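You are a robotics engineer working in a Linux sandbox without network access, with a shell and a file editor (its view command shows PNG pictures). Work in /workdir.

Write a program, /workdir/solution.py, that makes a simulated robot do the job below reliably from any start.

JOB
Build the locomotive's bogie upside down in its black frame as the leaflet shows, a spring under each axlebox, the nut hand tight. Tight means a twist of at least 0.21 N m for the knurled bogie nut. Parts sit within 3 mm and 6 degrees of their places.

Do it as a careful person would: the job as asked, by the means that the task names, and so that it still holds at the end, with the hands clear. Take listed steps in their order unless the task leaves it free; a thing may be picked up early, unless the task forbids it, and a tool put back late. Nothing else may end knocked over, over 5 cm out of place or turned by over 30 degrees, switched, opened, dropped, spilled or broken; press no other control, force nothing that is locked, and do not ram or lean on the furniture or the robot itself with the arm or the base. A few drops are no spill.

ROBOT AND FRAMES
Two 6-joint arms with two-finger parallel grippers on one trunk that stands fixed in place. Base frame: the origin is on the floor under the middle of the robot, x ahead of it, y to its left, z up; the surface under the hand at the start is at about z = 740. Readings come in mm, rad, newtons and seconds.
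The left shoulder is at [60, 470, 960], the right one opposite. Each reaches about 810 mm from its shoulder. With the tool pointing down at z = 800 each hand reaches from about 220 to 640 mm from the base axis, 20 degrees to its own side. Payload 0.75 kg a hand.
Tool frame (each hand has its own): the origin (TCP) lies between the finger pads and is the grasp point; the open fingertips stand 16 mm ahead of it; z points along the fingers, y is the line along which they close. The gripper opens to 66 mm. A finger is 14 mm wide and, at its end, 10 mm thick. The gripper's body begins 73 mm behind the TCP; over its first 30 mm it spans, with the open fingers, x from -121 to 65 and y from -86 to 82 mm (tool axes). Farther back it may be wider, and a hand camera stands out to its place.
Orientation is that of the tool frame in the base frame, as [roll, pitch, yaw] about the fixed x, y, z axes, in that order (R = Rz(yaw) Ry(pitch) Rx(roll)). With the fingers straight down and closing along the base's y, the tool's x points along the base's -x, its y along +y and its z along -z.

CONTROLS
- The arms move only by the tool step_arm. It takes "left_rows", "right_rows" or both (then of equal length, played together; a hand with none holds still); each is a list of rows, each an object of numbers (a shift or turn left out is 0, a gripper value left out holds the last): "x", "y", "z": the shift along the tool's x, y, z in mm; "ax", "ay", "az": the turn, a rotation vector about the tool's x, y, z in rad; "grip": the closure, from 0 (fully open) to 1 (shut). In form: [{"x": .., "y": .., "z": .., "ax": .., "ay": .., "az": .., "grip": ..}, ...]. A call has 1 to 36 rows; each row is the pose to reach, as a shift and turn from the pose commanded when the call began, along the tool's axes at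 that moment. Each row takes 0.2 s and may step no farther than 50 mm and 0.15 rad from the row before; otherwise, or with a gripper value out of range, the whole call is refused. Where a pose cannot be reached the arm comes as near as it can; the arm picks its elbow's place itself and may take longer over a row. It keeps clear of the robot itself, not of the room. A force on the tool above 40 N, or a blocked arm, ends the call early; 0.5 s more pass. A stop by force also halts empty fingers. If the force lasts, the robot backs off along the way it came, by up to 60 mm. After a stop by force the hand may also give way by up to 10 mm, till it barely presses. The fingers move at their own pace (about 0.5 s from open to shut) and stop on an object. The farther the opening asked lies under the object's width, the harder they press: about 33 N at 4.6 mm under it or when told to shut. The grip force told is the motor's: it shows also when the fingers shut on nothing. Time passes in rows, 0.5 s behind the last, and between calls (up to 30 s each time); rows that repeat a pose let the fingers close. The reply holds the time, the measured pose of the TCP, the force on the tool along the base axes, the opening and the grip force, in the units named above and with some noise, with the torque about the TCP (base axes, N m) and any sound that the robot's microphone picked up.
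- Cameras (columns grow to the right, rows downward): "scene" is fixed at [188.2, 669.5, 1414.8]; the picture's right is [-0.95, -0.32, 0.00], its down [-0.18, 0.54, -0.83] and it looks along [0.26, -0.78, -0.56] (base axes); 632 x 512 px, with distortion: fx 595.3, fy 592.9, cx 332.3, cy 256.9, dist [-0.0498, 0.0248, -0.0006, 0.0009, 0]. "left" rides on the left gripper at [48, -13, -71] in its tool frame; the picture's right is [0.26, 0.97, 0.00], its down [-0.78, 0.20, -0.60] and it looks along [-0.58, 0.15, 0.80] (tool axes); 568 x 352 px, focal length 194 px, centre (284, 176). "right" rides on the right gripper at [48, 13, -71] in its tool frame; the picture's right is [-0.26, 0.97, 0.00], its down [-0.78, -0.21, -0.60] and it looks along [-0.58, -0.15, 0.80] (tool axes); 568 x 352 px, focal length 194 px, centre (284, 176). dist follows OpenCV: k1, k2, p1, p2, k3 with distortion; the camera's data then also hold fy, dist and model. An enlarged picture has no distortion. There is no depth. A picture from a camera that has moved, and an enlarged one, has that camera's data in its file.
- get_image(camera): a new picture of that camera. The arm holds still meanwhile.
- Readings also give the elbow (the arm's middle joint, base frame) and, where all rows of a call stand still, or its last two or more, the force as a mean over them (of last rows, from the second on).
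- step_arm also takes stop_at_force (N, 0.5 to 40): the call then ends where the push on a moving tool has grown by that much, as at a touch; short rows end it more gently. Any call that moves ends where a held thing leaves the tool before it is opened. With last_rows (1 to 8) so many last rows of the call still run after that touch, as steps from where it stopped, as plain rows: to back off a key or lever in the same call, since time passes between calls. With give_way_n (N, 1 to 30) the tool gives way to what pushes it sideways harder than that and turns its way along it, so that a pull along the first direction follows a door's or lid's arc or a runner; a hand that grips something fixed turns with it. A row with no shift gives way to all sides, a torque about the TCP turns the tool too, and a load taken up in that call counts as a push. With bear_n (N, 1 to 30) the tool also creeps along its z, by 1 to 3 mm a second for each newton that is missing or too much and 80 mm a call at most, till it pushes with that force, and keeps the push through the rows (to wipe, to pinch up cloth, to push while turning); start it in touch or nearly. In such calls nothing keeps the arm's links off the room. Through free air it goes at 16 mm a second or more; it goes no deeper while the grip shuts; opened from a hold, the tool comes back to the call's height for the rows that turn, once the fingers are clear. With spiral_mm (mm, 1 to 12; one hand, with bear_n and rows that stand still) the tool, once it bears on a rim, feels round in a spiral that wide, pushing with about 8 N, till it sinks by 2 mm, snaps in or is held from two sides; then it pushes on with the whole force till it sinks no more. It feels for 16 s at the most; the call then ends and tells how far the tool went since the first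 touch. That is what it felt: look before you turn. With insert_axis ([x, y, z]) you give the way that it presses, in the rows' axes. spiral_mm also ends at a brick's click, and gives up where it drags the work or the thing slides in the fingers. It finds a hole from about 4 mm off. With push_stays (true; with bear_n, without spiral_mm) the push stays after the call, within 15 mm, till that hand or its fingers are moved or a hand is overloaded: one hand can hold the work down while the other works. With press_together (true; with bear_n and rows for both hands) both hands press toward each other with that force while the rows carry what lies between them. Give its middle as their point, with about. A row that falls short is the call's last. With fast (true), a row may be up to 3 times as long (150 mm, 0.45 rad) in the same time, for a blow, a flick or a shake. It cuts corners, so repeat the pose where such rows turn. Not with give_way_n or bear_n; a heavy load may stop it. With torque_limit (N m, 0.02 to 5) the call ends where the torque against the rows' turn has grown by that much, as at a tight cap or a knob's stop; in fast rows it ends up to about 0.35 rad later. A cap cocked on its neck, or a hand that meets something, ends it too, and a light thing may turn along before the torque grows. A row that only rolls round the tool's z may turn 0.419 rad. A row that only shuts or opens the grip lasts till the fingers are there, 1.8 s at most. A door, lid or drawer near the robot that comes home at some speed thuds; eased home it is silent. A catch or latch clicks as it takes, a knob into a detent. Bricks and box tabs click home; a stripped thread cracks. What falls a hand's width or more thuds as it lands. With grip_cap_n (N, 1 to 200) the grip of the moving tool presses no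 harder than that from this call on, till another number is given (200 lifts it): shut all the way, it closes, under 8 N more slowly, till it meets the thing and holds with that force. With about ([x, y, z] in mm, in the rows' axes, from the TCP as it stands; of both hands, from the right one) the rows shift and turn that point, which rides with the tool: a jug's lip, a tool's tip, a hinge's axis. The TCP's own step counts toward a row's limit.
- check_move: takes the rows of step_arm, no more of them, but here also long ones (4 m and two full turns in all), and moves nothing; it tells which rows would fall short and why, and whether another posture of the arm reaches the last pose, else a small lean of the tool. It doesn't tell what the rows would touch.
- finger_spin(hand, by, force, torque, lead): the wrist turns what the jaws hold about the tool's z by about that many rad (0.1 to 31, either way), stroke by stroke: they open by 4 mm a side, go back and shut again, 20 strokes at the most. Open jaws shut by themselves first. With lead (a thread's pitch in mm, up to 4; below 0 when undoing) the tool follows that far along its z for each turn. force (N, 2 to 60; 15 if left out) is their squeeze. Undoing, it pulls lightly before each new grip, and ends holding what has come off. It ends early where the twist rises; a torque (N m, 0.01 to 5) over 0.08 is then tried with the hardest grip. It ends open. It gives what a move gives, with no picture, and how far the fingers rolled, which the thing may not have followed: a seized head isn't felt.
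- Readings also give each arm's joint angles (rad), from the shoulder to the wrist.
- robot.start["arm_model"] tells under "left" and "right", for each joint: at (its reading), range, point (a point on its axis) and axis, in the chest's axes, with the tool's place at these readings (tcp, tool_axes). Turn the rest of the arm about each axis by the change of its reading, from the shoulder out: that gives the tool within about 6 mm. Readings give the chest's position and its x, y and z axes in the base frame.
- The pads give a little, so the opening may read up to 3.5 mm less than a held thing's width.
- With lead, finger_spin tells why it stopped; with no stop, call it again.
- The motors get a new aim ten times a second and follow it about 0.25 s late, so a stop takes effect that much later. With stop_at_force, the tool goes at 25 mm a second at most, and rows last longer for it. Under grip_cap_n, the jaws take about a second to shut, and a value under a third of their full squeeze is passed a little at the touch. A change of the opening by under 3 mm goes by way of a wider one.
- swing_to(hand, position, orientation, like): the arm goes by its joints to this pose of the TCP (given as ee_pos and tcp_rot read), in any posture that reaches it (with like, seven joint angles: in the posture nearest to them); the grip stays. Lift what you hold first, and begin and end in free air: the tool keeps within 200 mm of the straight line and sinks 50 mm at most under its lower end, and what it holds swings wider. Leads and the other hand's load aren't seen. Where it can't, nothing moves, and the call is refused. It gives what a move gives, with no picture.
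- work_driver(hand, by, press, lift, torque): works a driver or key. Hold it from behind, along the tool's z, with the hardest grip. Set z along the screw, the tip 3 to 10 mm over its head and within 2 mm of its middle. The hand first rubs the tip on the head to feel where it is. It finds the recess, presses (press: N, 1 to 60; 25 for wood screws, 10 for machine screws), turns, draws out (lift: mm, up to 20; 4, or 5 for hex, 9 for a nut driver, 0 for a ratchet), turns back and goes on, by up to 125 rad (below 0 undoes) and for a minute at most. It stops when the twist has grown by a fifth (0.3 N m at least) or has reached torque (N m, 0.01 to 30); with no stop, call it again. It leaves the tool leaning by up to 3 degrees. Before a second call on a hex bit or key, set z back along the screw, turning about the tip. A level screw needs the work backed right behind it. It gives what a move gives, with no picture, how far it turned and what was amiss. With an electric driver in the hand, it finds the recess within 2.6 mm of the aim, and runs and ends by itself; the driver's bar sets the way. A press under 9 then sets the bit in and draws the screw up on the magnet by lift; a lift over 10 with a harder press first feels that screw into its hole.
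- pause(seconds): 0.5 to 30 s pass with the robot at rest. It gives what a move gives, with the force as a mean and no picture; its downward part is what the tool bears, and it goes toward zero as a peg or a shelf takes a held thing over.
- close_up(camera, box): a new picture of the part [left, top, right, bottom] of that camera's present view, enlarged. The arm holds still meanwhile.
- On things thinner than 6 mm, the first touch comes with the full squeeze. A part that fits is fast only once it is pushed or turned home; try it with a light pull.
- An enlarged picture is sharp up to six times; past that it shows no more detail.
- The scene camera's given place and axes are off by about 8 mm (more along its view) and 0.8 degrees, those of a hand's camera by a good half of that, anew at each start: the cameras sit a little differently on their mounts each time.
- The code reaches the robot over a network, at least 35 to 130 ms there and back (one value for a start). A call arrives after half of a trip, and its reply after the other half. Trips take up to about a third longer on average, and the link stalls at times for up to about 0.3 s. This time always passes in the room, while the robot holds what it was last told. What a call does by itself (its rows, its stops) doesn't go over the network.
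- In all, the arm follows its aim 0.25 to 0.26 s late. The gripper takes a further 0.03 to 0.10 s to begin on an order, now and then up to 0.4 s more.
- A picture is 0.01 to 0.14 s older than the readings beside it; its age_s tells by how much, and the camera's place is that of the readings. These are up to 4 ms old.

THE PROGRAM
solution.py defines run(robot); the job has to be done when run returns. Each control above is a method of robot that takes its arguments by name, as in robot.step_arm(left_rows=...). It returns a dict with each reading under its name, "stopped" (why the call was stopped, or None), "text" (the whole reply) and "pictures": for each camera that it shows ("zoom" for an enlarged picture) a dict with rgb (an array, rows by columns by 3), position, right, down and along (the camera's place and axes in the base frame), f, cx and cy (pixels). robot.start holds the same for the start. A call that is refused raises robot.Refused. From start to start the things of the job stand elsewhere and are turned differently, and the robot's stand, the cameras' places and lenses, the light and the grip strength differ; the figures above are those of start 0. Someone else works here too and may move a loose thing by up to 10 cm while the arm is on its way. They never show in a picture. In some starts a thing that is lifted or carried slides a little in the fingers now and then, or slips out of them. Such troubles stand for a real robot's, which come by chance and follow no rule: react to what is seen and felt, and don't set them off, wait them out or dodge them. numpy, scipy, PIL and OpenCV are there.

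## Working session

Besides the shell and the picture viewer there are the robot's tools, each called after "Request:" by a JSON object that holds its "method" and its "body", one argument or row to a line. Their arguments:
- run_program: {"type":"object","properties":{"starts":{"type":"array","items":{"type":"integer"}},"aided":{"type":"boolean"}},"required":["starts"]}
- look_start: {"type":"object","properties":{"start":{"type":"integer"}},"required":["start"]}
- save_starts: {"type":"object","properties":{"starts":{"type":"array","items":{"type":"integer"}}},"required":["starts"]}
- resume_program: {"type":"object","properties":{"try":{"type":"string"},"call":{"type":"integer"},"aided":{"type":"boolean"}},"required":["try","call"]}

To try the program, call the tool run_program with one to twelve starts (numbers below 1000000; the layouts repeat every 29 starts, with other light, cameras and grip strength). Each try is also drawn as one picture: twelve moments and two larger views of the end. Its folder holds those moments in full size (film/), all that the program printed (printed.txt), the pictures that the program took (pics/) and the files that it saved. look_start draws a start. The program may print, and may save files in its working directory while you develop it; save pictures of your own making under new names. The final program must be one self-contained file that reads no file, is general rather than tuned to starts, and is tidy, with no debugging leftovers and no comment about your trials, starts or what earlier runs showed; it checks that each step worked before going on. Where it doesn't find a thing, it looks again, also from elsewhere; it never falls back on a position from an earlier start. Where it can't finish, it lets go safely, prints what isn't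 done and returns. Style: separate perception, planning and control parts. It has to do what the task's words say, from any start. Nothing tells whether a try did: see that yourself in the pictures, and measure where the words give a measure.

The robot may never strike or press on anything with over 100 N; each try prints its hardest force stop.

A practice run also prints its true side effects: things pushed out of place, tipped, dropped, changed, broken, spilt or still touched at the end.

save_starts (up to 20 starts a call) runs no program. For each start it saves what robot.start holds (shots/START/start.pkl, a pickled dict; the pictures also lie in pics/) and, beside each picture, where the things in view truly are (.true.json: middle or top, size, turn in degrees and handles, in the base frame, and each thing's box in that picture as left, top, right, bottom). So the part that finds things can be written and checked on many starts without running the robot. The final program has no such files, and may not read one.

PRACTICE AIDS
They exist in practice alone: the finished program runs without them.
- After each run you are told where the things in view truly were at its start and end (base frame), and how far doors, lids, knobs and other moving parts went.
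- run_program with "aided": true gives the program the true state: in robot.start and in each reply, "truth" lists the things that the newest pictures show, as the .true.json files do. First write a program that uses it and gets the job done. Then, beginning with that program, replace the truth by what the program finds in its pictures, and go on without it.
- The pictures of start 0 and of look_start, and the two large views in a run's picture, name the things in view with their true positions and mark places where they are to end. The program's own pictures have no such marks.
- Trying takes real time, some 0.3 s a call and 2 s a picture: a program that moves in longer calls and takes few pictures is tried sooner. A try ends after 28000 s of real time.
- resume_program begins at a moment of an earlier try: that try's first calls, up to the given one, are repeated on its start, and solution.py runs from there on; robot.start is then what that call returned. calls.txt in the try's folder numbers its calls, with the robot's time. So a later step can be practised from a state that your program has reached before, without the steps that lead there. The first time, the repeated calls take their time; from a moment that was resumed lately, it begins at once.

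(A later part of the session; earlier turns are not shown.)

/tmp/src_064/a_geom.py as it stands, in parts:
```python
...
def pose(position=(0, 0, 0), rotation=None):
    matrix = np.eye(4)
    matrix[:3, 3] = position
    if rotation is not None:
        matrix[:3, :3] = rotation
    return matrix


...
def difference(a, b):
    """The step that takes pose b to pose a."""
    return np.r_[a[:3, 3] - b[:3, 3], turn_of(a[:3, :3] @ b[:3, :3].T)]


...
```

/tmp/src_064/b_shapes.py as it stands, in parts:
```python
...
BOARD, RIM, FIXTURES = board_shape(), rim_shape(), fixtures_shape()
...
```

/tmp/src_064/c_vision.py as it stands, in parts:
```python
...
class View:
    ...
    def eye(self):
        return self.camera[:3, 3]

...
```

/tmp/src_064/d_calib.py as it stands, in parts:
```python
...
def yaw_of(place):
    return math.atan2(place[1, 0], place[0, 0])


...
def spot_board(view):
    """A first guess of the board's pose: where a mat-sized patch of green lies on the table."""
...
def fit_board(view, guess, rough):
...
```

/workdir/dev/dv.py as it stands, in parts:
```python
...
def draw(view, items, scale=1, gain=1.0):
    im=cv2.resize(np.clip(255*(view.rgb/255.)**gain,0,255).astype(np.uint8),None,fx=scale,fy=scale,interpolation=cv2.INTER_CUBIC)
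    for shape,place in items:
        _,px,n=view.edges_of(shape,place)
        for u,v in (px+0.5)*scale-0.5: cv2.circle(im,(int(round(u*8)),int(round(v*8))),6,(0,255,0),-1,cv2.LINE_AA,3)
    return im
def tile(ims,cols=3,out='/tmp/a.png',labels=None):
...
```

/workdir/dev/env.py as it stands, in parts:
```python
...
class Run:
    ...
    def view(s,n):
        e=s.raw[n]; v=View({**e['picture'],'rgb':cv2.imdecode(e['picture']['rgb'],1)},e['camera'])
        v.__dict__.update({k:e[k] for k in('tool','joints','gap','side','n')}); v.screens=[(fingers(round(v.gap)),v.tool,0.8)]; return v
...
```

```bash
cd /workdir; wc -l src/*.py; cat src/h_eyes.py
```

```text
   237 src/a_geom.py
   190 src/b_shapes.py
   236 src/c_vision.py
   101 src/d_calib.py
   361 src/d_scene.py
   194 src/d_stock.py
   136 src/d_stray.py
   104 src/e_kin.py
   220 src/f_room.py
   569 src/f_task.py
   272 src/g_arm.py
   282 src/h_eyes.py
   518 src/i_job.py
  3420 total

# ======================================================================================
# Control: getting to know the hands and the table
# ======================================================================================

def varied(arm, tools, count):
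    """So many of the poses, as unlike in their joints as can be, in an order that is quick to visit."""
    joints = arm.chain.joints(np.array(tools)) * vec(2, 3, 2, 2, 2, 0.8)
    chosen = [int(np.argmin(np.linalg.norm(joints - np.median(joints, 0), axis=1)))]
    while len(chosen) < min(count, len(tools)):
        chosen.append(int(np.linalg.norm(joints[:, None] - joints[chosen], axis=2).min(1).argmax()))
    return [tools[index] for index in sorted(chosen, key=lambda index: joints[index, 5])]


def parking(arm):
    return pose((320, arm.chain.shoulder[1], 1020), pointing())


TRAVEL_OF_RIM = vec(1, 1, 1, 100, 100, 100)
VIEWING_LEANS = [(0, 0)] + [(lean, aside) for lean in (12, 24, 36, 46) for aside in (-60, -30, 0, 30, 60)] + [
    (12, aside) for aside in (120, 180, 240)]


class Bench:
    """The two arms and what they know of the table."""

    def __init__(self, robot):
        self.robot = robot
        self.left, self.right = Arm(robot, "left"), Arm(robot, "right")
        self.calibration = Calibration([self.left, self.right])
        self.overviews, self.stock, self.move = [], None, None

    def soar(self, arm, goal):
        """Go to a pose high above everything on the table."""
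        arm.follow(arm.chain.sweep(arm.tool, goal), BRISK)

    def park(self, arm):
        if self.stock:
            self.cross(arm, parking(arm))
        else:
            self.soar(arm, parking(arm))

    def find_board(self, arm):
        side = np.sign(arm.chain.shoulder[1])
        for x, y, z, yaw, lean in ((330, 70, 1040, 0, 15), (330, 180, 1080, -35, 25), (380, 20, 1000, -20, 0)):
            self.soar(arm, pose((x, side * y, z), pointing(side * rad(yaw), rad(lean), side * rad(yaw))))
            view = arm.look()
            guess = spot_board(view)
            fit = fit_board(view, guess.pose, rough=True)
            log("board", arm.side, guess.score, fit.score, fit.count, fit.pose[:3, 3])  # DEV
            if guess.score > 0.3 and fit.score > 0.5 and fit.count > 170:
                return view, fit
        raise Trouble("the parts board was not found")

    def calibrate(self, arm):
        """Look at the board from many postures, and at the fingertips."""
        calibration = self.calibration
        view, fit = self.find_board(arm)
        calibration.add(arm, view, fit, "board")
        calibration.solve()
        centre = flat_pose(*calibration.things["board"])[:3, 3]
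        tools = [arm.facing(centre, pointing(rad(yaw), rad(lean), arm.chain.bearing(centre) + rad(aside)), distance)
                 for yaw in range(0, 360, 30) for lean in (0, 15, 30, 42) for aside in (-35, 0, 35)
                 for distance in (270, 340)]
        tools = [tool for tool in tools if arm.chain.slack(tool) > 0.03 and tool[2, 3] > TABLE + 165
                 and 290 < tool[0, 3] < centre[0] + 40 and abs(arm.chain.joints(tool)[5]) < 2.3]
        seen_fingers = False
        for index, tool in enumerate(varied(arm, tools, 8)):
            self.soar(arm, tool)
            view = arm.look()
            self.overviews.append((arm, view))
            fit = fit_board(view, flat_pose(*calibration.things["board"]), rough=True)
            log("  view", fit.score, fit.count, view.joints)  # DEV
            if fit.score > 0.5 and fit.count > 120:
                calibration.add(arm, view, fit, "board")
            if index > 1 and not seen_fingers:
                views = [arm.look(apply(arm.tool, (PAD_X, side * 36, 12)), 4) for side in (1, -1)]
                fit = fit_fingers(views)
                log("  fingers", fit.score)  # DEV
                seen_fingers = fit.score > 0.8
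                if seen_fingers:
                    calibration.add(arm, views[0], fit)
            misfits = calibration.solve()
        log(misfits, calibration.values * np.r_[[57.3] * 6, 1, 1, 1, [57.3] * 3], calibration.things)  # DEV

    def get_to_know(self):
        """Calibrate both arms, map the table and find the parts."""
        for arm, other in ((self.left, self.right), (self.right, self.left)):
            self.park(other)
            self.overviews.append((other, other.look()))
            self.calibrate(arm)
        for arm, view in self.overviews:
            arm.orient(view)
        views, self.overviews = [view for _, view in reversed(self.overviews)], []
        board = flat_pose(*self.calibration.things["board"])
        stock = self.stock = Stock(Ground(board, views))
        for view in views:
            stock.add_large(view.screened([]), views)
        stock.ground = Ground(board, views, stock.parts)
        self.search(stock.missing, None)
        stock.ground = Ground(board, views, stock.parts)

    # ---- getting about ----

    def cross(self, arm, goal):
        """Take the hand, and what it holds, over everything to the goal; after a stop, higher and more slowly."""
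        move = self.move if self.move and self.move.arm is arm else None
        room = self.stock.room(move and move.part)
        load = move and Load(move.part.kind, move.grasp)
        for stops in range(5):
            try:
                if arm.flipped:
                    arm.unflip()
                way = room.route(arm.chain, arm.tool, goal, arm.gap, load, 25 * stops)
                if move and (arm.stalls_on(way) or stops and overload(arm.read, arm.load) > -0.6):
                    for turns in room.hoisting(arm.chain, arm.tool, arm.gap, load):
                        arm.turn_joints(turns, CARRYING / 2 / (1 + stops / 2))
                        log("  hoist", arm.tool[:3, 3], arm.read, overload(arm.read, arm.load), arm.reply[arm.side + "_force"])  # DEV
                    way = room.route(arm.chain, arm.tool, goal, arm.gap, load, 25 * stops)
                return arm.follow(way, (CARRYING if move else BRISK) / (1 + stops))
            except Stopped:
                pass
            finally:
                if move:
                    self.feel_hold(move)
        raise Trouble("the arm was stopped on its way")

    def feel_hold(self, move):
        """Note where the carried part now is, provided that the fingers still hold it."""
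        move.part.pose = move.arm.tool @ inverse(move.grasp)
        if not move.is_held():
            raise Trouble(f"the {move.part.kind.name} has left the fingers")

    def travel(self, arm, goal):
        """Cross to the goal when the other hand has made way."""
        other = self.left if arm is self.right else self.right
        if norm(other.tool[:3, 3] - parking(other)[:3, 3]) > 30:
            self.park(other)
        self.cross(arm, goal)

    def viewpoint(self, arm, target, distance, without=None, shunned=(), upright=0.0):
        """A tool pose with a steep, free view of the target, if any, and not from the shunned places."""
        room, outward = self.stock.room(without, self.move and self.move.part), arm.chain.bearing(target)
        tools = np.array([arm.facing(target, pointing(rad(yaw), rad(lean), outward + rad(aside)), distance)
                          for yaw in range(0, 360, 20) for lean, aside in VIEWING_LEANS])
        costs = posture_cost(arm.chain, tools)
        tools, costs = tools[np.isfinite(costs)], costs[np.isfinite(costs)]
        if not len(tools):
            return None
        cameras = tools @ arm.mount
        sights = unit(cameras[:, :3, 3] - target)
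        rays = (target + circle(4, 4))[:, None, None] + sights[:, None] * np.arange(6, 150, 3)[:, None]
        costs = 0.1 * costs + np.arccos(sights[:, 2]) + 2 * (rays[..., 2] < at(room.tops, rays)).any(2).mean(0)
        costs += upright * np.abs(cameras[:, 0, 0]) + 0.1 * np.abs(arm.chain.joints(tools) - arm.read).max(1)
        for eye in shunned:
            costs += np.maximum(1 - np.linalg.norm(sights - unit(eye - target), axis=1) / 0.45, 0)
        costs += np.where(room.lack(tools, arm.gap) < 0, 0, np.inf)
        return tools[costs.argmin()] if np.isfinite(costs.min()) else None

    def face(self, arms, target, distance, **wishes):
        """Bring the first of the arms that can see the target to where it does."""
        for arm, farther in itertools.product(arms, (0, 50, 110)):
            tool = self.viewpoint(arm, target, distance + farther, **wishes)
            if tool is not None:
                self.travel(arm, tool)
                return arm
        return None

    def arms_for(self, point):
        return sorted((self.left, self.right), key=lambda arm: norm(point - arm.chain.shoulder) + 90 * (arm is self.left))

    # ---- searching ----

    def sight_frame(self, arm, *zoomed):
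        """Look at the frame from where the hand is; tells whether it is there."""
        view = arm.look()
        fit = self.stock.refit_frame([view, *zoomed])
        log("  frame", fit.score, fit.count, difference(fit.pose, self.stock.frame.pose) * np.r_[1, 1, 1, 57, 57, 57], "z", fit.pose[2, 3])  # DEV
        note_fit(view, FRAME, fit)  # DEV
        seen = fit.score > SURE[FRAME] - 0.12 and fit.count > 120
        if seen:
            self.stock.move_frame(fit.pose)
        return seen

    def sight_board(self, arm):
        """Look whether the board has been shifted."""
        board = self.stock.ground.board
        if self.face([arm], board[:3, 3], 330):
            fit = self.stock.refit_board(arm.look())
            log("  board", fit.score, fit.count, difference(fit.pose, board) * np.r_[1, 1, 1, 57, 57, 57])  # DEV
            if fit.score > 0.5 and fit.count > 120 and norm(difference(fit.pose, board) * TRAVEL_OF_RIM) > 2.5:
                self.stock.move_board(flat_pose(*fit.pose[:2, 3], yaw_of(fit.pose)))

    def examine(self, arm, view):
        """Enlarge the spots on the table where the arm's present view may show a missing small part."""
        stock = self.stock
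        for kind in stock.missing():
            for spot in stock.spots(kind, view) if kind in SMALL else ():
                if kind in stock.missing():
                    fit = recognise(kind, arm.look(spot + corners((-25, -25, 0), (25, 25, 0))), spot, stock.ground, stock.bodies())
                    log("  spot", kind.name, spot, fit.score, fit.pose[:3, 3])  # DEV
                    note_fit(STATE["view"], kind, fit)  # DEV
                    stock.note(kind, fit)

    def scan(self, arms, target, distance, shunned):
        """Look over a stretch of the table for the parts that are missing."""
        arm = self.face(arms, target, distance, shunned=shunned, upright=0.5)
        if arm:
            if arm.gap > 25:
                arm.open_to(14)
            if set(self.stock.missing()) & set(LARGE):
                self.stock.add_large(arm.look())
            view = arm.look(target + distance / 330 * corners((-95, -140, 0), (95, 140, 0)))
            shunned.append(view.eye)
            self.examine(arm, view)

    def clear_up_doubts(self):
        """Look from near by at the spots that may be missing parts."""
        stock, checked = self.stock, []
        doubts, stock.doubts = sorted(stock.doubts, key=lambda doubt: -doubt.margin), []
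        for doubt in doubts:
            known = [part.middle for part in stock.parts + [other for other in checked if other.kind is doubt.kind]]
            if doubt.kind in stock.missing() and all(norm(doubt.middle - point) > 11 for point in known) and len(checked) < 6:
                checked.append(doubt)
                arm = self.face(self.arms_for(doubt.middle), doubt.middle, 170)
                if arm:
                    fit = stock.refit(doubt, arm.look(doubt.surroundings))
                    log("  doubt", doubt.kind.name, doubt.middle, doubt.score, fit.score)  # DEV
                    note_fit(STATE["view"], doubt.kind, fit)  # DEV
                    stock.note(doubt.kind, fit)
        stock.doubts = []

    def look_round(self, low, high, distance, sides, shunned):
        """Views from several sides of a box in the frame's axes, made to agree on the frame's place."""
        frame, arm, views = self.stock.frame, self.right, []
        for _ in range(sides):
            if self.stock.missing() and self.face([arm], apply(frame.pose, (low + high) / 2), distance, shunned=shunned):
                arm.open_to(14)
                self.sight_frame(arm)
                view = arm.look(apply(frame.pose, corners(low, high)))
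                views.append((view, frame.pose))
                shunned.append(view.eye)
                self.examine(arm, view)
        return [view.moved(frame.pose @ inverse(then)) for view, then in views]

    def search_bogie(self, shunned):
        """Look at the bogie for missing parts that have fallen onto it, and more closely where small ones may be."""
        stock = self.stock
        views = self.look_round(vec(-105, -55, 15), vec(105, 55, 35), 290, 3, shunned)
        checkpoint(self, "hunt")  # DEV
        for kind in stock.missing() if len(views) > 1 else ():
            for spot in [apply(inverse(stock.frame.pose), spot) for spot in Hunt(kind, views, stock).spots()]:
                reach, near = kind.shape.radius + 12, views
                if kind in SMALL and kind in stock.missing():
                    near = self.look_round(spot - reach, spot + reach, 160, 2, [])
                if kind in stock.missing() and len(near) > 1:
                    part = Part(kind, Hunt(kind, near, stock).best_near(apply(stock.frame.pose, spot)))
                    log("  ASTRAY", kind.name, [view.n for view in near], part.score, apply(inverse(stock.frame.pose), part.middle), np.degrees(kind.rest_of(part.pose)[2]), truth_near(part, self))  # DEV
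                    if part.score > FOUND_ASTRAY[kind] and all(norm(other.middle - part.middle) > 8 for other in stock.of(kind)):
                        stock.parts.append(part)

    def search(self, wanted, near):
        """Scan about the point, if one is given, then the whole table twice, and the bogie in between, while wanted() holds."""
        board = self.stock.ground.board
        rounds = [[(apply(board, (x * way, y, 5)), 330) for y, way in rows for x in columns] for rows, columns in (
            (((-50, 1), (-290, -1), (190, 1)), (-130, 0, 130)), (((250, -1), (70, 1), (-170, -1), (-390, 1)), (-170, -60, 60, 160)))]
        if near is not None:
            near = vec(*near[:2], TABLE + 5)
            rounds = [[(near, 300)], [(near + shift, 330) for shift in circle(1, 4) * (110, 130, 0)]] + [
                sorted(stations, key=lambda station: norm(station[0] - near)) for stations in rounds]
        shunned, round_bogie = [], []
        for index, stations in enumerate(rounds):
            earlier = list(shunned)
            for target, distance in stations:
                if wanted():
                    seen_from = list(earlier) * (index > 0)
                    self.scan(self.arms_for(target), target, distance, seen_from)
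                    shunned += seen_from[-1:]
            self.clear_up_doubts()
            if wanted() and self.stock.of(FRAME) and (index or near is not None and norm(near - self.stock.frame.middle) < 220):
                self.search_bogie(round_bogie)
        log("stock", [(part.kind.name, part.middle, round(part.score, 2)) for part in self.stock.loose()], [k.name for k in self.stock.missing()])  # DEV
```

```bash
cd /workdir; cat src/d_calib.py; cat dev/lg.py; tail -30 runs/067_start91/log.txt | cut -c1-220
```

```text
# ======================================================================================
# Perception: where the hands and their cameras truly are
# ======================================================================================

def flat_pose(x, y, yaw):
    return pose((x, y, TABLE), rot_z(yaw))


def yaw_of(place):
    return math.atan2(place[1, 0], place[0, 0])


def greenness(view):
    return view.tone[..., 1] - view.tone[..., 0]


def spot_board(view):
    """A first guess of the board's pose: where a mat-sized patch of green lies on the table."""
    cell, rim = 5.0, 20.0
    x, y = np.meshgrid(np.arange(50, 1000, cell), np.arange(-600, 600, cell), indexing="ij")
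    ground = np.dstack([x, y, np.full(x.shape, TABLE + BOARD_HEIGHT)])
    green = (greenness(view) > 0.06) & (np.abs(view.tone[..., 2] - view.tone[..., 1]) < 0.17)
    votes = view.sample(np.where(green, 1, -0.7).astype(np.float32), view.project(ground))
    votes *= view.sees(ground.reshape(-1, 3)).reshape(x.shape)
    u, v = np.meshgrid(*[np.arange(-250, 251, cell)] * 2, indexing="ij")
    guesses = []
    for yaw in np.radians(np.arange(-90, 90, 6)):
        outside = (np.abs(np.dstack([u, v]) @ rot_z(yaw)[:2, :2]) - MAT_HALF).max(2)
        pattern = np.where(outside < 0, 1, np.where(outside < rim, -1.5, 0)).astype(np.float32)
        match = cv2.filter2D(votes, -1, pattern, borderType=cv2.BORDER_CONSTANT) / (outside < 0).sum()
        best = np.unravel_index(match.argmax(), match.shape)
        guesses.append(Fit(flat_pose(x[best], y[best], yaw), float(match[best]), 0))
    return max(guesses, key=lambda guess: guess.score)


def fit_board(view, guess, rough):
    view = view.showing(greenness(view), 0.3)
    if not rough:
        return fit_edges(BOARD, guess, [view], spread(20, 0.1), (4, 3, 2, 2))
    starts = [slide_search(BOARD, nudged(guess, np.r_[0, 0, 0, tilt]), view, 25).pose
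              for tilt in (0 * EX, 0.07 * EX, -0.07 * EX, 0.07 * EY, -0.07 * EY)]
    return max((fit_edges(BOARD, start, [view], spread(30, 0.1), (16, 12, 9, 6, 4, 3, 2, 2)) for start in starts),
               key=lambda fit: fit.score)


def fit_fingers(views):
    shape, tool = fingers(round(views[0].gap)), views[0].tool
    bare = [copy.copy(view) for view in views]
    for view in bare:
        view.screens = []
    fits = [fit_edges(shape, slide_search(shape, tool, view, 70).pose, bare, spread(10, 0.01), (24, 16, 10, 6, 4, 3, 2))
            for view in bare]
    return max(fits, key=lambda fit: fit.score)


class Calibration:
    """Finds the joints' offsets and the cameras' mounts from sightings of things that lie flat."""

    def __init__(self, arms):
        self.arms = arms
        self.sightings, self.things = [], {}
        self.values = np.zeros((len(arms), 12))

    def add(self, arm, view, fit, name=None):
        """Note a fit of the named thing; without a name it is one of the arm's own fingers."""
        lever = np.eye(6)
        lever[:3, 3:] = np.cross(fit.pose[:3, 3] - view.eye, np.eye(3))
        wobble = lever @ np.linalg.inv(spread(0.3, 0.001) if name else spread(0.05, 0.001)) @ lever.T
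        doubt = np.linalg.inv(fit.information + spread(100, 1)) + wobble
        weight = np.linalg.cholesky(np.linalg.inv(doubt)).T
        self.sightings.append((self.arms.index(arm), view.joints, view.camera, fit.pose, weight, name))
        if name and name not in self.things:
            self.things[name] = vec(*fit.pose[:2, 3], yaw_of(fit.pose))

    def misfits(self, values, things):
        mounts = [nudged(arm.nominal_mount, v[6:]) for arm, v in zip(self.arms, values)]
        rows = []
        for index, joints, camera, seen, weight, name in self.sightings:
            thing = np.eye(4)
            if name:
                thing = inverse(self.arms[index].chain.tool(joints + values[index, :6])) @ flat_pose(*things[name])
            rows.append(weight @ difference(camera @ inverse(mounts[index]) @ thing, seen))
        return np.array(rows)

    def solve(self):
        count, usual = self.values.size, np.r_[[rad(2.5)] * 6, [3.5] * 3, [rad(0.5)] * 3]

        def unpack(x):
            return x[:count].reshape(-1, 12), dict(zip(self.things, x[count:].reshape(-1, 3)))

        def residuals(x):
            rows = self.misfits(*unpack(x))
            rows /= (1 + (rows ** 2).sum(1, keepdims=True) / 30) ** 0.25
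            return np.r_[rows.ravel(), (unpack(x)[0] / usual).ravel()]

        start = np.concatenate([self.values.ravel(), *self.things.values()])
        self.values, self.things = unpack(least_squares(residuals, start, x_scale="jac", max_nfev=12).x)
        for arm, v in zip(self.arms, self.values):
            arm.offsets, arm.mount = v[:6].copy(), nudged(arm.nominal_mount, v[6:])
        return np.linalg.norm(self.misfits(self.values, self.things), axis=1)
"""lg.py RUN_START regex [from_regex] [count] : filtered, compacted log"""
import sys,re,glob
d=sorted(glob.glob('/workdir/runs/%s'%sys.argv[1].replace('_','_start')))[0]
L=[l.rstrip() for l in open(d+'/log.txt') if 'joints allow' not in l and "'taken'" not in l and 'times; it' not in l]
if len(sys.argv)>3 and sys.argv[3]:
    a=sys.argv[3].split('#'); hits=[i for i,l in enumerate(L) if re.search(a[0],l)]; L=L[hits[int(a[1]) if len(a)>1 else 0]:]
n=0; last=None
for l in L:
    if re.search(sys.argv[2],l):
        l=re.sub(r'(\d+\.\d)\d+(?=[\s\]])',lambda m:m.group(0) if abs(float(m.group(0)))<1 else m.group(1),l); l=re.sub(r'(?<=\S) +',' ',l).replace('[ ','[').replace(' ]',']').replace('array','')
        if l!=last: print(l[:300]); n+=1
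        last=l
        if n>=(int(sys.argv[4]) if len(sys.argv)>4 else 60): break
    view 5 f 194
  view 0.87 207 [-0.84  0.83  0.68 -0.02  1.58 -1.92]
    view 6 f 778
    view 7 f 778
  fingers 0.98
      rows 13 left 18  [424.11 222.12 939.31] 66.0
    view 8 f 194
  view 0.94 284 [-0.32  0.17  1.95 -0.92  0.85 -1.89]
      rows 15 left 30  [383.36 113.83 992.1 ] 66.0
    view 9 f 194
  view 0.9 267 [-0.84  0.25  1.49 -0.    1.09  0.16]
      rows 17 left 19  [437.1   53.91 937.33] 66.0
    view 10 f 194
  view 0.94 244 [-0.83  0.83  0.69 -0.02  1.58  1.75]
      rows 19 left 19  [410.63 237.63 924.27] 66.0
    view 11 f 194
  view 0.77 284 [-0.29  0.16  2.03 -0.96  0.83  1.86]
      rows 21 left 23  [342.36  77.97 910.28] 66.0
    view 12 f 194
  view 0.92 224 [-1.11  0.32  1.75  0.56  0.76  2.17]
[2.08 0.69 2.45 1.03 1.42 1.25 0.95 1.4  2.86 0.95] [[ 0.   -0.14  0.18  0.93  2.34  1.76  4.29 -2.62 -5.76 -0.03 -0.32  0.55]
 [-0.   -0.    0.    0.    0.    0.   -0.   -0.    0.   -0.    0.   -0.  ]] {'board': array([431.88,  47.4 ,   0.01])}
      rows 23 left 35  [ 322.07  469.58 1015.77] 66.0
    view 13 f 194
      rows 25 right 17  [ 325.34  -68.12 1042.28] 66.2
    view 14 f 194
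board right 0.51 0.72 216 [407.72  -5.22 744.36]
      rows 27 right 22  [ 320.22 -466.9  1017.84] 66.2
      rows 28 left 7  [ 318.11  471.43 1017.78] 66.0
FINISHED t 66.7 cpu 8.8
```

```bash
cd /workdir; cat > /tmp/a.py <<'E'
exec(open('/workdir/dev/t_plan.py').read().split("if __name__")[0])
R=Run('067_91')
ims=[]
for n in (2,14):
    v=R.view(n); g=spot_board(v); f=fit_board(v,g.pose,True)
    print(n,g.score,g.pose[:3,3],np.degrees(yaw_of(g.pose)),f.score,f.count,f.pose[:3,3],np.degrees(difference(f.pose,np.eye(4))[3:]), v.joints)
    ims.append(draw(v,[(BOARD,f.pose)],1.3,0.7))
tile(ims,2,labels=['2','14'])
E
python3 /tmp/a.py 2>&1 | tail -5; tail -20 runs/067_start91/printed.txt | cut -c1-200;  sed -n 1,140p src/g_arm.py
```

```text
2 0.560700512230481 [435.  25. 740.] 0.0 0.8375215717957374 253 [440.17  28.26 736.21] [-3.08 -0.2   2.41] [-1.07  0.33  1.21  0.23  1.47 -1.08]
14 0.514531743970233 [415. -10. 740.] -90.0 0.7213063699502716 216 [407.72  -5.22 744.36] [ -0.9   -0.89 -92.3 ] [ 1.08  0.34  1.19 -0.24  1.49  1.09]
  File "solution.py", line 3425, in run
    job.build()
    ~~~~~~~~~^^
  File "solution.py", line 2941, in build
    self.get_to_know()
    ~~~~~~~~~~~~~~~~^^
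  File "solution.py", line 2722, in get_to_know
    self.calibrate(arm)
    ~~~~~~~~~~~~~~^^^^^
  File "solution.py", line 2699, in calibrate
    for index, tool in enumerate(varied(arm, tools, 8)):
                                 ~~~~~~^^^^^^^^^^^^^^^
  File "solution.py", line 2639, in varied
    joints = arm.chain.joints(np.array(tools)) * vec(2, 3, 2, 2, 2, 0.8)
             ~~~~~~~~~~~~~~~~^^^^^^^^^^^^^^^^^
  File "solution.py", line 1499, in joints
    x, y, z = np.moveaxis(tools[..., :3, 3] - HAND * tools[..., :3, 2] - self.shoulder, -1, 0)
                          ~~~~~^^^^^^^^^^^^
IndexError: too many indices for array: array is 1-dimensional, but 2 were indexed

# ======================================================================================
# Control: one arm, its gripper and its camera
# ======================================================================================

ROW_TIME, MOST_ROWS = 0.2, 36
CLEAR_PIXEL = (284, 80)
BRISK, CARRYING, STEADY, GENTLE = 170.0, 130.0, 70.0, 25.0
PLAY = vec(2.2, 13.0, 5.5, 2.5, 3.0, 3.3) / 1000
DROOP = vec(0, 0.08, 0.02, 0, 0, 0) / 1000
LOAD_DROOP, LOAD_PLAY = vec(0, 7, 1, 9, 16, 0) / 1e6, vec(0, 3.3, 0.5, 1.7, 3, 0) / 1e6
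DRAG, FORCE_LIMIT = vec(0, -13.0, 24.0, 0, 0, 0), 38.0
LEAST_TURN = vec(1.0, 1.5, 3.0, 5.0, 1.5, 6.0) / 1000


class Trouble(Exception):
    """A step did not go as planned."""


class Stopped(Trouble):
    """A move was cut short."""


def camera_pose(picture):
    axes = np.array([picture["right"], picture["down"], picture["along"]]).T
    return pose(picture["position"], Rotation.from_matrix(axes).as_matrix())


class Arm:
    """Moves one tool through true poses, making up for the joints' offsets and friction."""

    def __init__(self, robot, side):
        self.robot, self.side = robot, side
        start = robot.start
        self.chain = Chain(vec(*start["chest position"]) + start["arm_model"][side]["point"][1])
        self.offsets, self.trim = np.zeros(6), np.zeros(6)
        self.take(start)
        self.aim = self.chain.tool(self.read)
        self.nominal_mount = inverse(self.aim) @ camera_pose(start["pictures"][side])
        self.mount = self.nominal_mount
        self.sag, self.heading, self.load = vec(0, 0.033, 0.008, 0, 0, 0), np.zeros(6), 0.0
        self.picture_size = vec(*start["pictures"][side]["rgb"].shape[1::-1])
        self.lens = {key: start["pictures"][side][key] for key in ("f", "cx", "cy")}

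    def take(self, reply):
        axes = Rotation.from_euler("xyz", reply[self.side + "_tcp_rot"]).as_matrix()
        self.read = self.chain.joints(pose(reply[self.side + "_ee_pos"], axes))
        self.gap = reply[self.side + "_finger_gap"]
        self.reply = reply

    @property
    def tool(self):
        return self.chain.tool(self.read + self.trim + self.offsets)

    @property
    def overloaded(self):
        return overload(self.read, self.load) > 0.15

    @property
    def flipped(self):
        """Whether the wrist is bent the other way than the chain reckons with."""
        return self.reply[self.side + "_joint angles"][5] < 0

    def stalls_on(self, tools):
        """Tells whether the shoulder would have to lift more than it can on the way through the poses."""
        path = self.chain.joints(np.array([self.tool] + list(tools)))
        return np.maximum(-np.diff(path[:, 1]), 0) @ (overload(path[1:], self.load) > 0.15) > 0.01

    # ---- moving ----

    def play_rows(self, aims, grip=None, **options):
        """Send the aims, in as many calls as it takes."""
        for first in range(0, len(aims), MOST_ROWS):
            batch, back, rows = aims[first:first + MOST_ROWS], inverse(self.aim), []
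            for aim in batch:
                step = back @ aim
                rows.append(dict(zip(("x", "y", "z", "ax", "ay", "az"), map(float, np.r_[step[:3, 3], turn_of(step)]))))
                if grip is not None:
                    rows[-1]["grip"] = float(grip)
            try:
                self.take(self.robot.step_arm(**{self.side + "_rows": rows}, **options))
            except self.robot.Refused as refusal:
                raise Stopped(f"a move was refused: {refusal}") from None
            self.aim = batch[-1]
            log("      rows", STATE["calls"], self.side, len(rows), "STOP" if self.reply["stopped"] else "", self.tool[:3, 3], self.gap)  # DEV
            short = [key for key in self.reply if "out of reach" in key]
            if self.reply["stopped"] or short:
                self.aim = self.chain.tool(self.read)
                raise Stopped(self.reply["stopped"] or short[0])

    def lead(self, q):
        """How far each joint's aim has to lie beyond its angle, against weight and friction."""
        lift = self.chain.rates(q)[2]
        return self.sag + (DROOP + self.load * LOAD_DROOP) * lift + self.heading * (PLAY + self.load * LOAD_PLAY * np.abs(lift))

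    def drive(self, way, trust):
        """Take the joints through the angles, each with its lead.

        A joint that has next to no way to go keeps its aim. Trust is the weight that the lag
        seen at the end gets in the estimate of the sag.
        """
        aim, last, moved, aims = self.chain.joints(self.aim), self.read.copy(), np.zeros(6, bool), [self.aim]
        for index, q in enumerate(way):
            ahead = way[min(index + 2, len(way) - 1)] - last
            going = np.abs(ahead) > LEAST_TURN
            self.heading[going], last[going] = np.sign(ahead)[going], q[going]
            moved |= going
            aim = np.where(moved, q + self.lead(q), aim)
            aims += line(aims[-1], self.chain.tool(aim), 48, 0.145)
        self.play_rows(aims[1:])
        note_lag(self, aim, moved, trust, way)  # DEV
        self.sag += trust * moved * (aim - self.read - self.lead(self.read))

    def bear(self, load):
        """Take up or hand over a weight (N) without moving."""
        aim, change = self.chain.joints(self.aim), (load - self.load) * LOAD_DROOP * self.chain.rates(self.read)[2]
        self.load = load
        if np.abs(change).max() > 0.002:
            self.play_rows([self.chain.tool(aim + share * change) for share in (0.5, 1)])

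    def follow(self, tools, speed=STEADY, trust=0.8):
        """Go through the poses, easing in and out, and slowing at corners and where the joints' drag
        would be read as a blow."""
        path = np.vstack([self.read, self.chain.joints(np.array(tools)) - self.trim - self.offsets])
        here = [self.chain.tool(q) for q in path]
        steps = np.array([difference(b, a) for a, b in zip(here, here[1:])])
        lengths, angles = np.linalg.norm(steps[:, :3], axis=1), np.linalg.norm(steps[:, 3:], axis=1)
        bends = np.r_[0, np.linalg.norm(np.diff(steps[:, :3] / np.maximum(lengths, 3)[:, None], axis=0), axis=1)]
        drag = np.abs(np.diff(path, axis=0) @ DRAG) * leverage(path[1:]) * (1 + 0.1 * self.load)
        spare = np.maximum(FORCE_LIMIT - false_force(path[1:], self.load), 5)
        times = np.max([lengths / speed, angles / min(0.6, speed / 200), drag / spare], 0)
        clock = np.cumsum(np.r_[0, times + bends * speed / 600 + 1e-6])
        count = math.ceil(clock[-1] / ROW_TIME)
        moments = np.arange(1, count + 1) / count * clock[-1]
        moments = np.r_[moments[0] / 8, moments[:-1], moments[-1] - moments[0] / 4, moments[-1]]
        self.drive(np.array([np.interp(moments, clock, column) for column in path.T]).T, trust)

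    def go_straight(self, goal, speed=STEADY, trust=0.8):
        self.follow([self.chain.within_reach(tool) for tool in line(self.tool, goal)], speed, trust)
```

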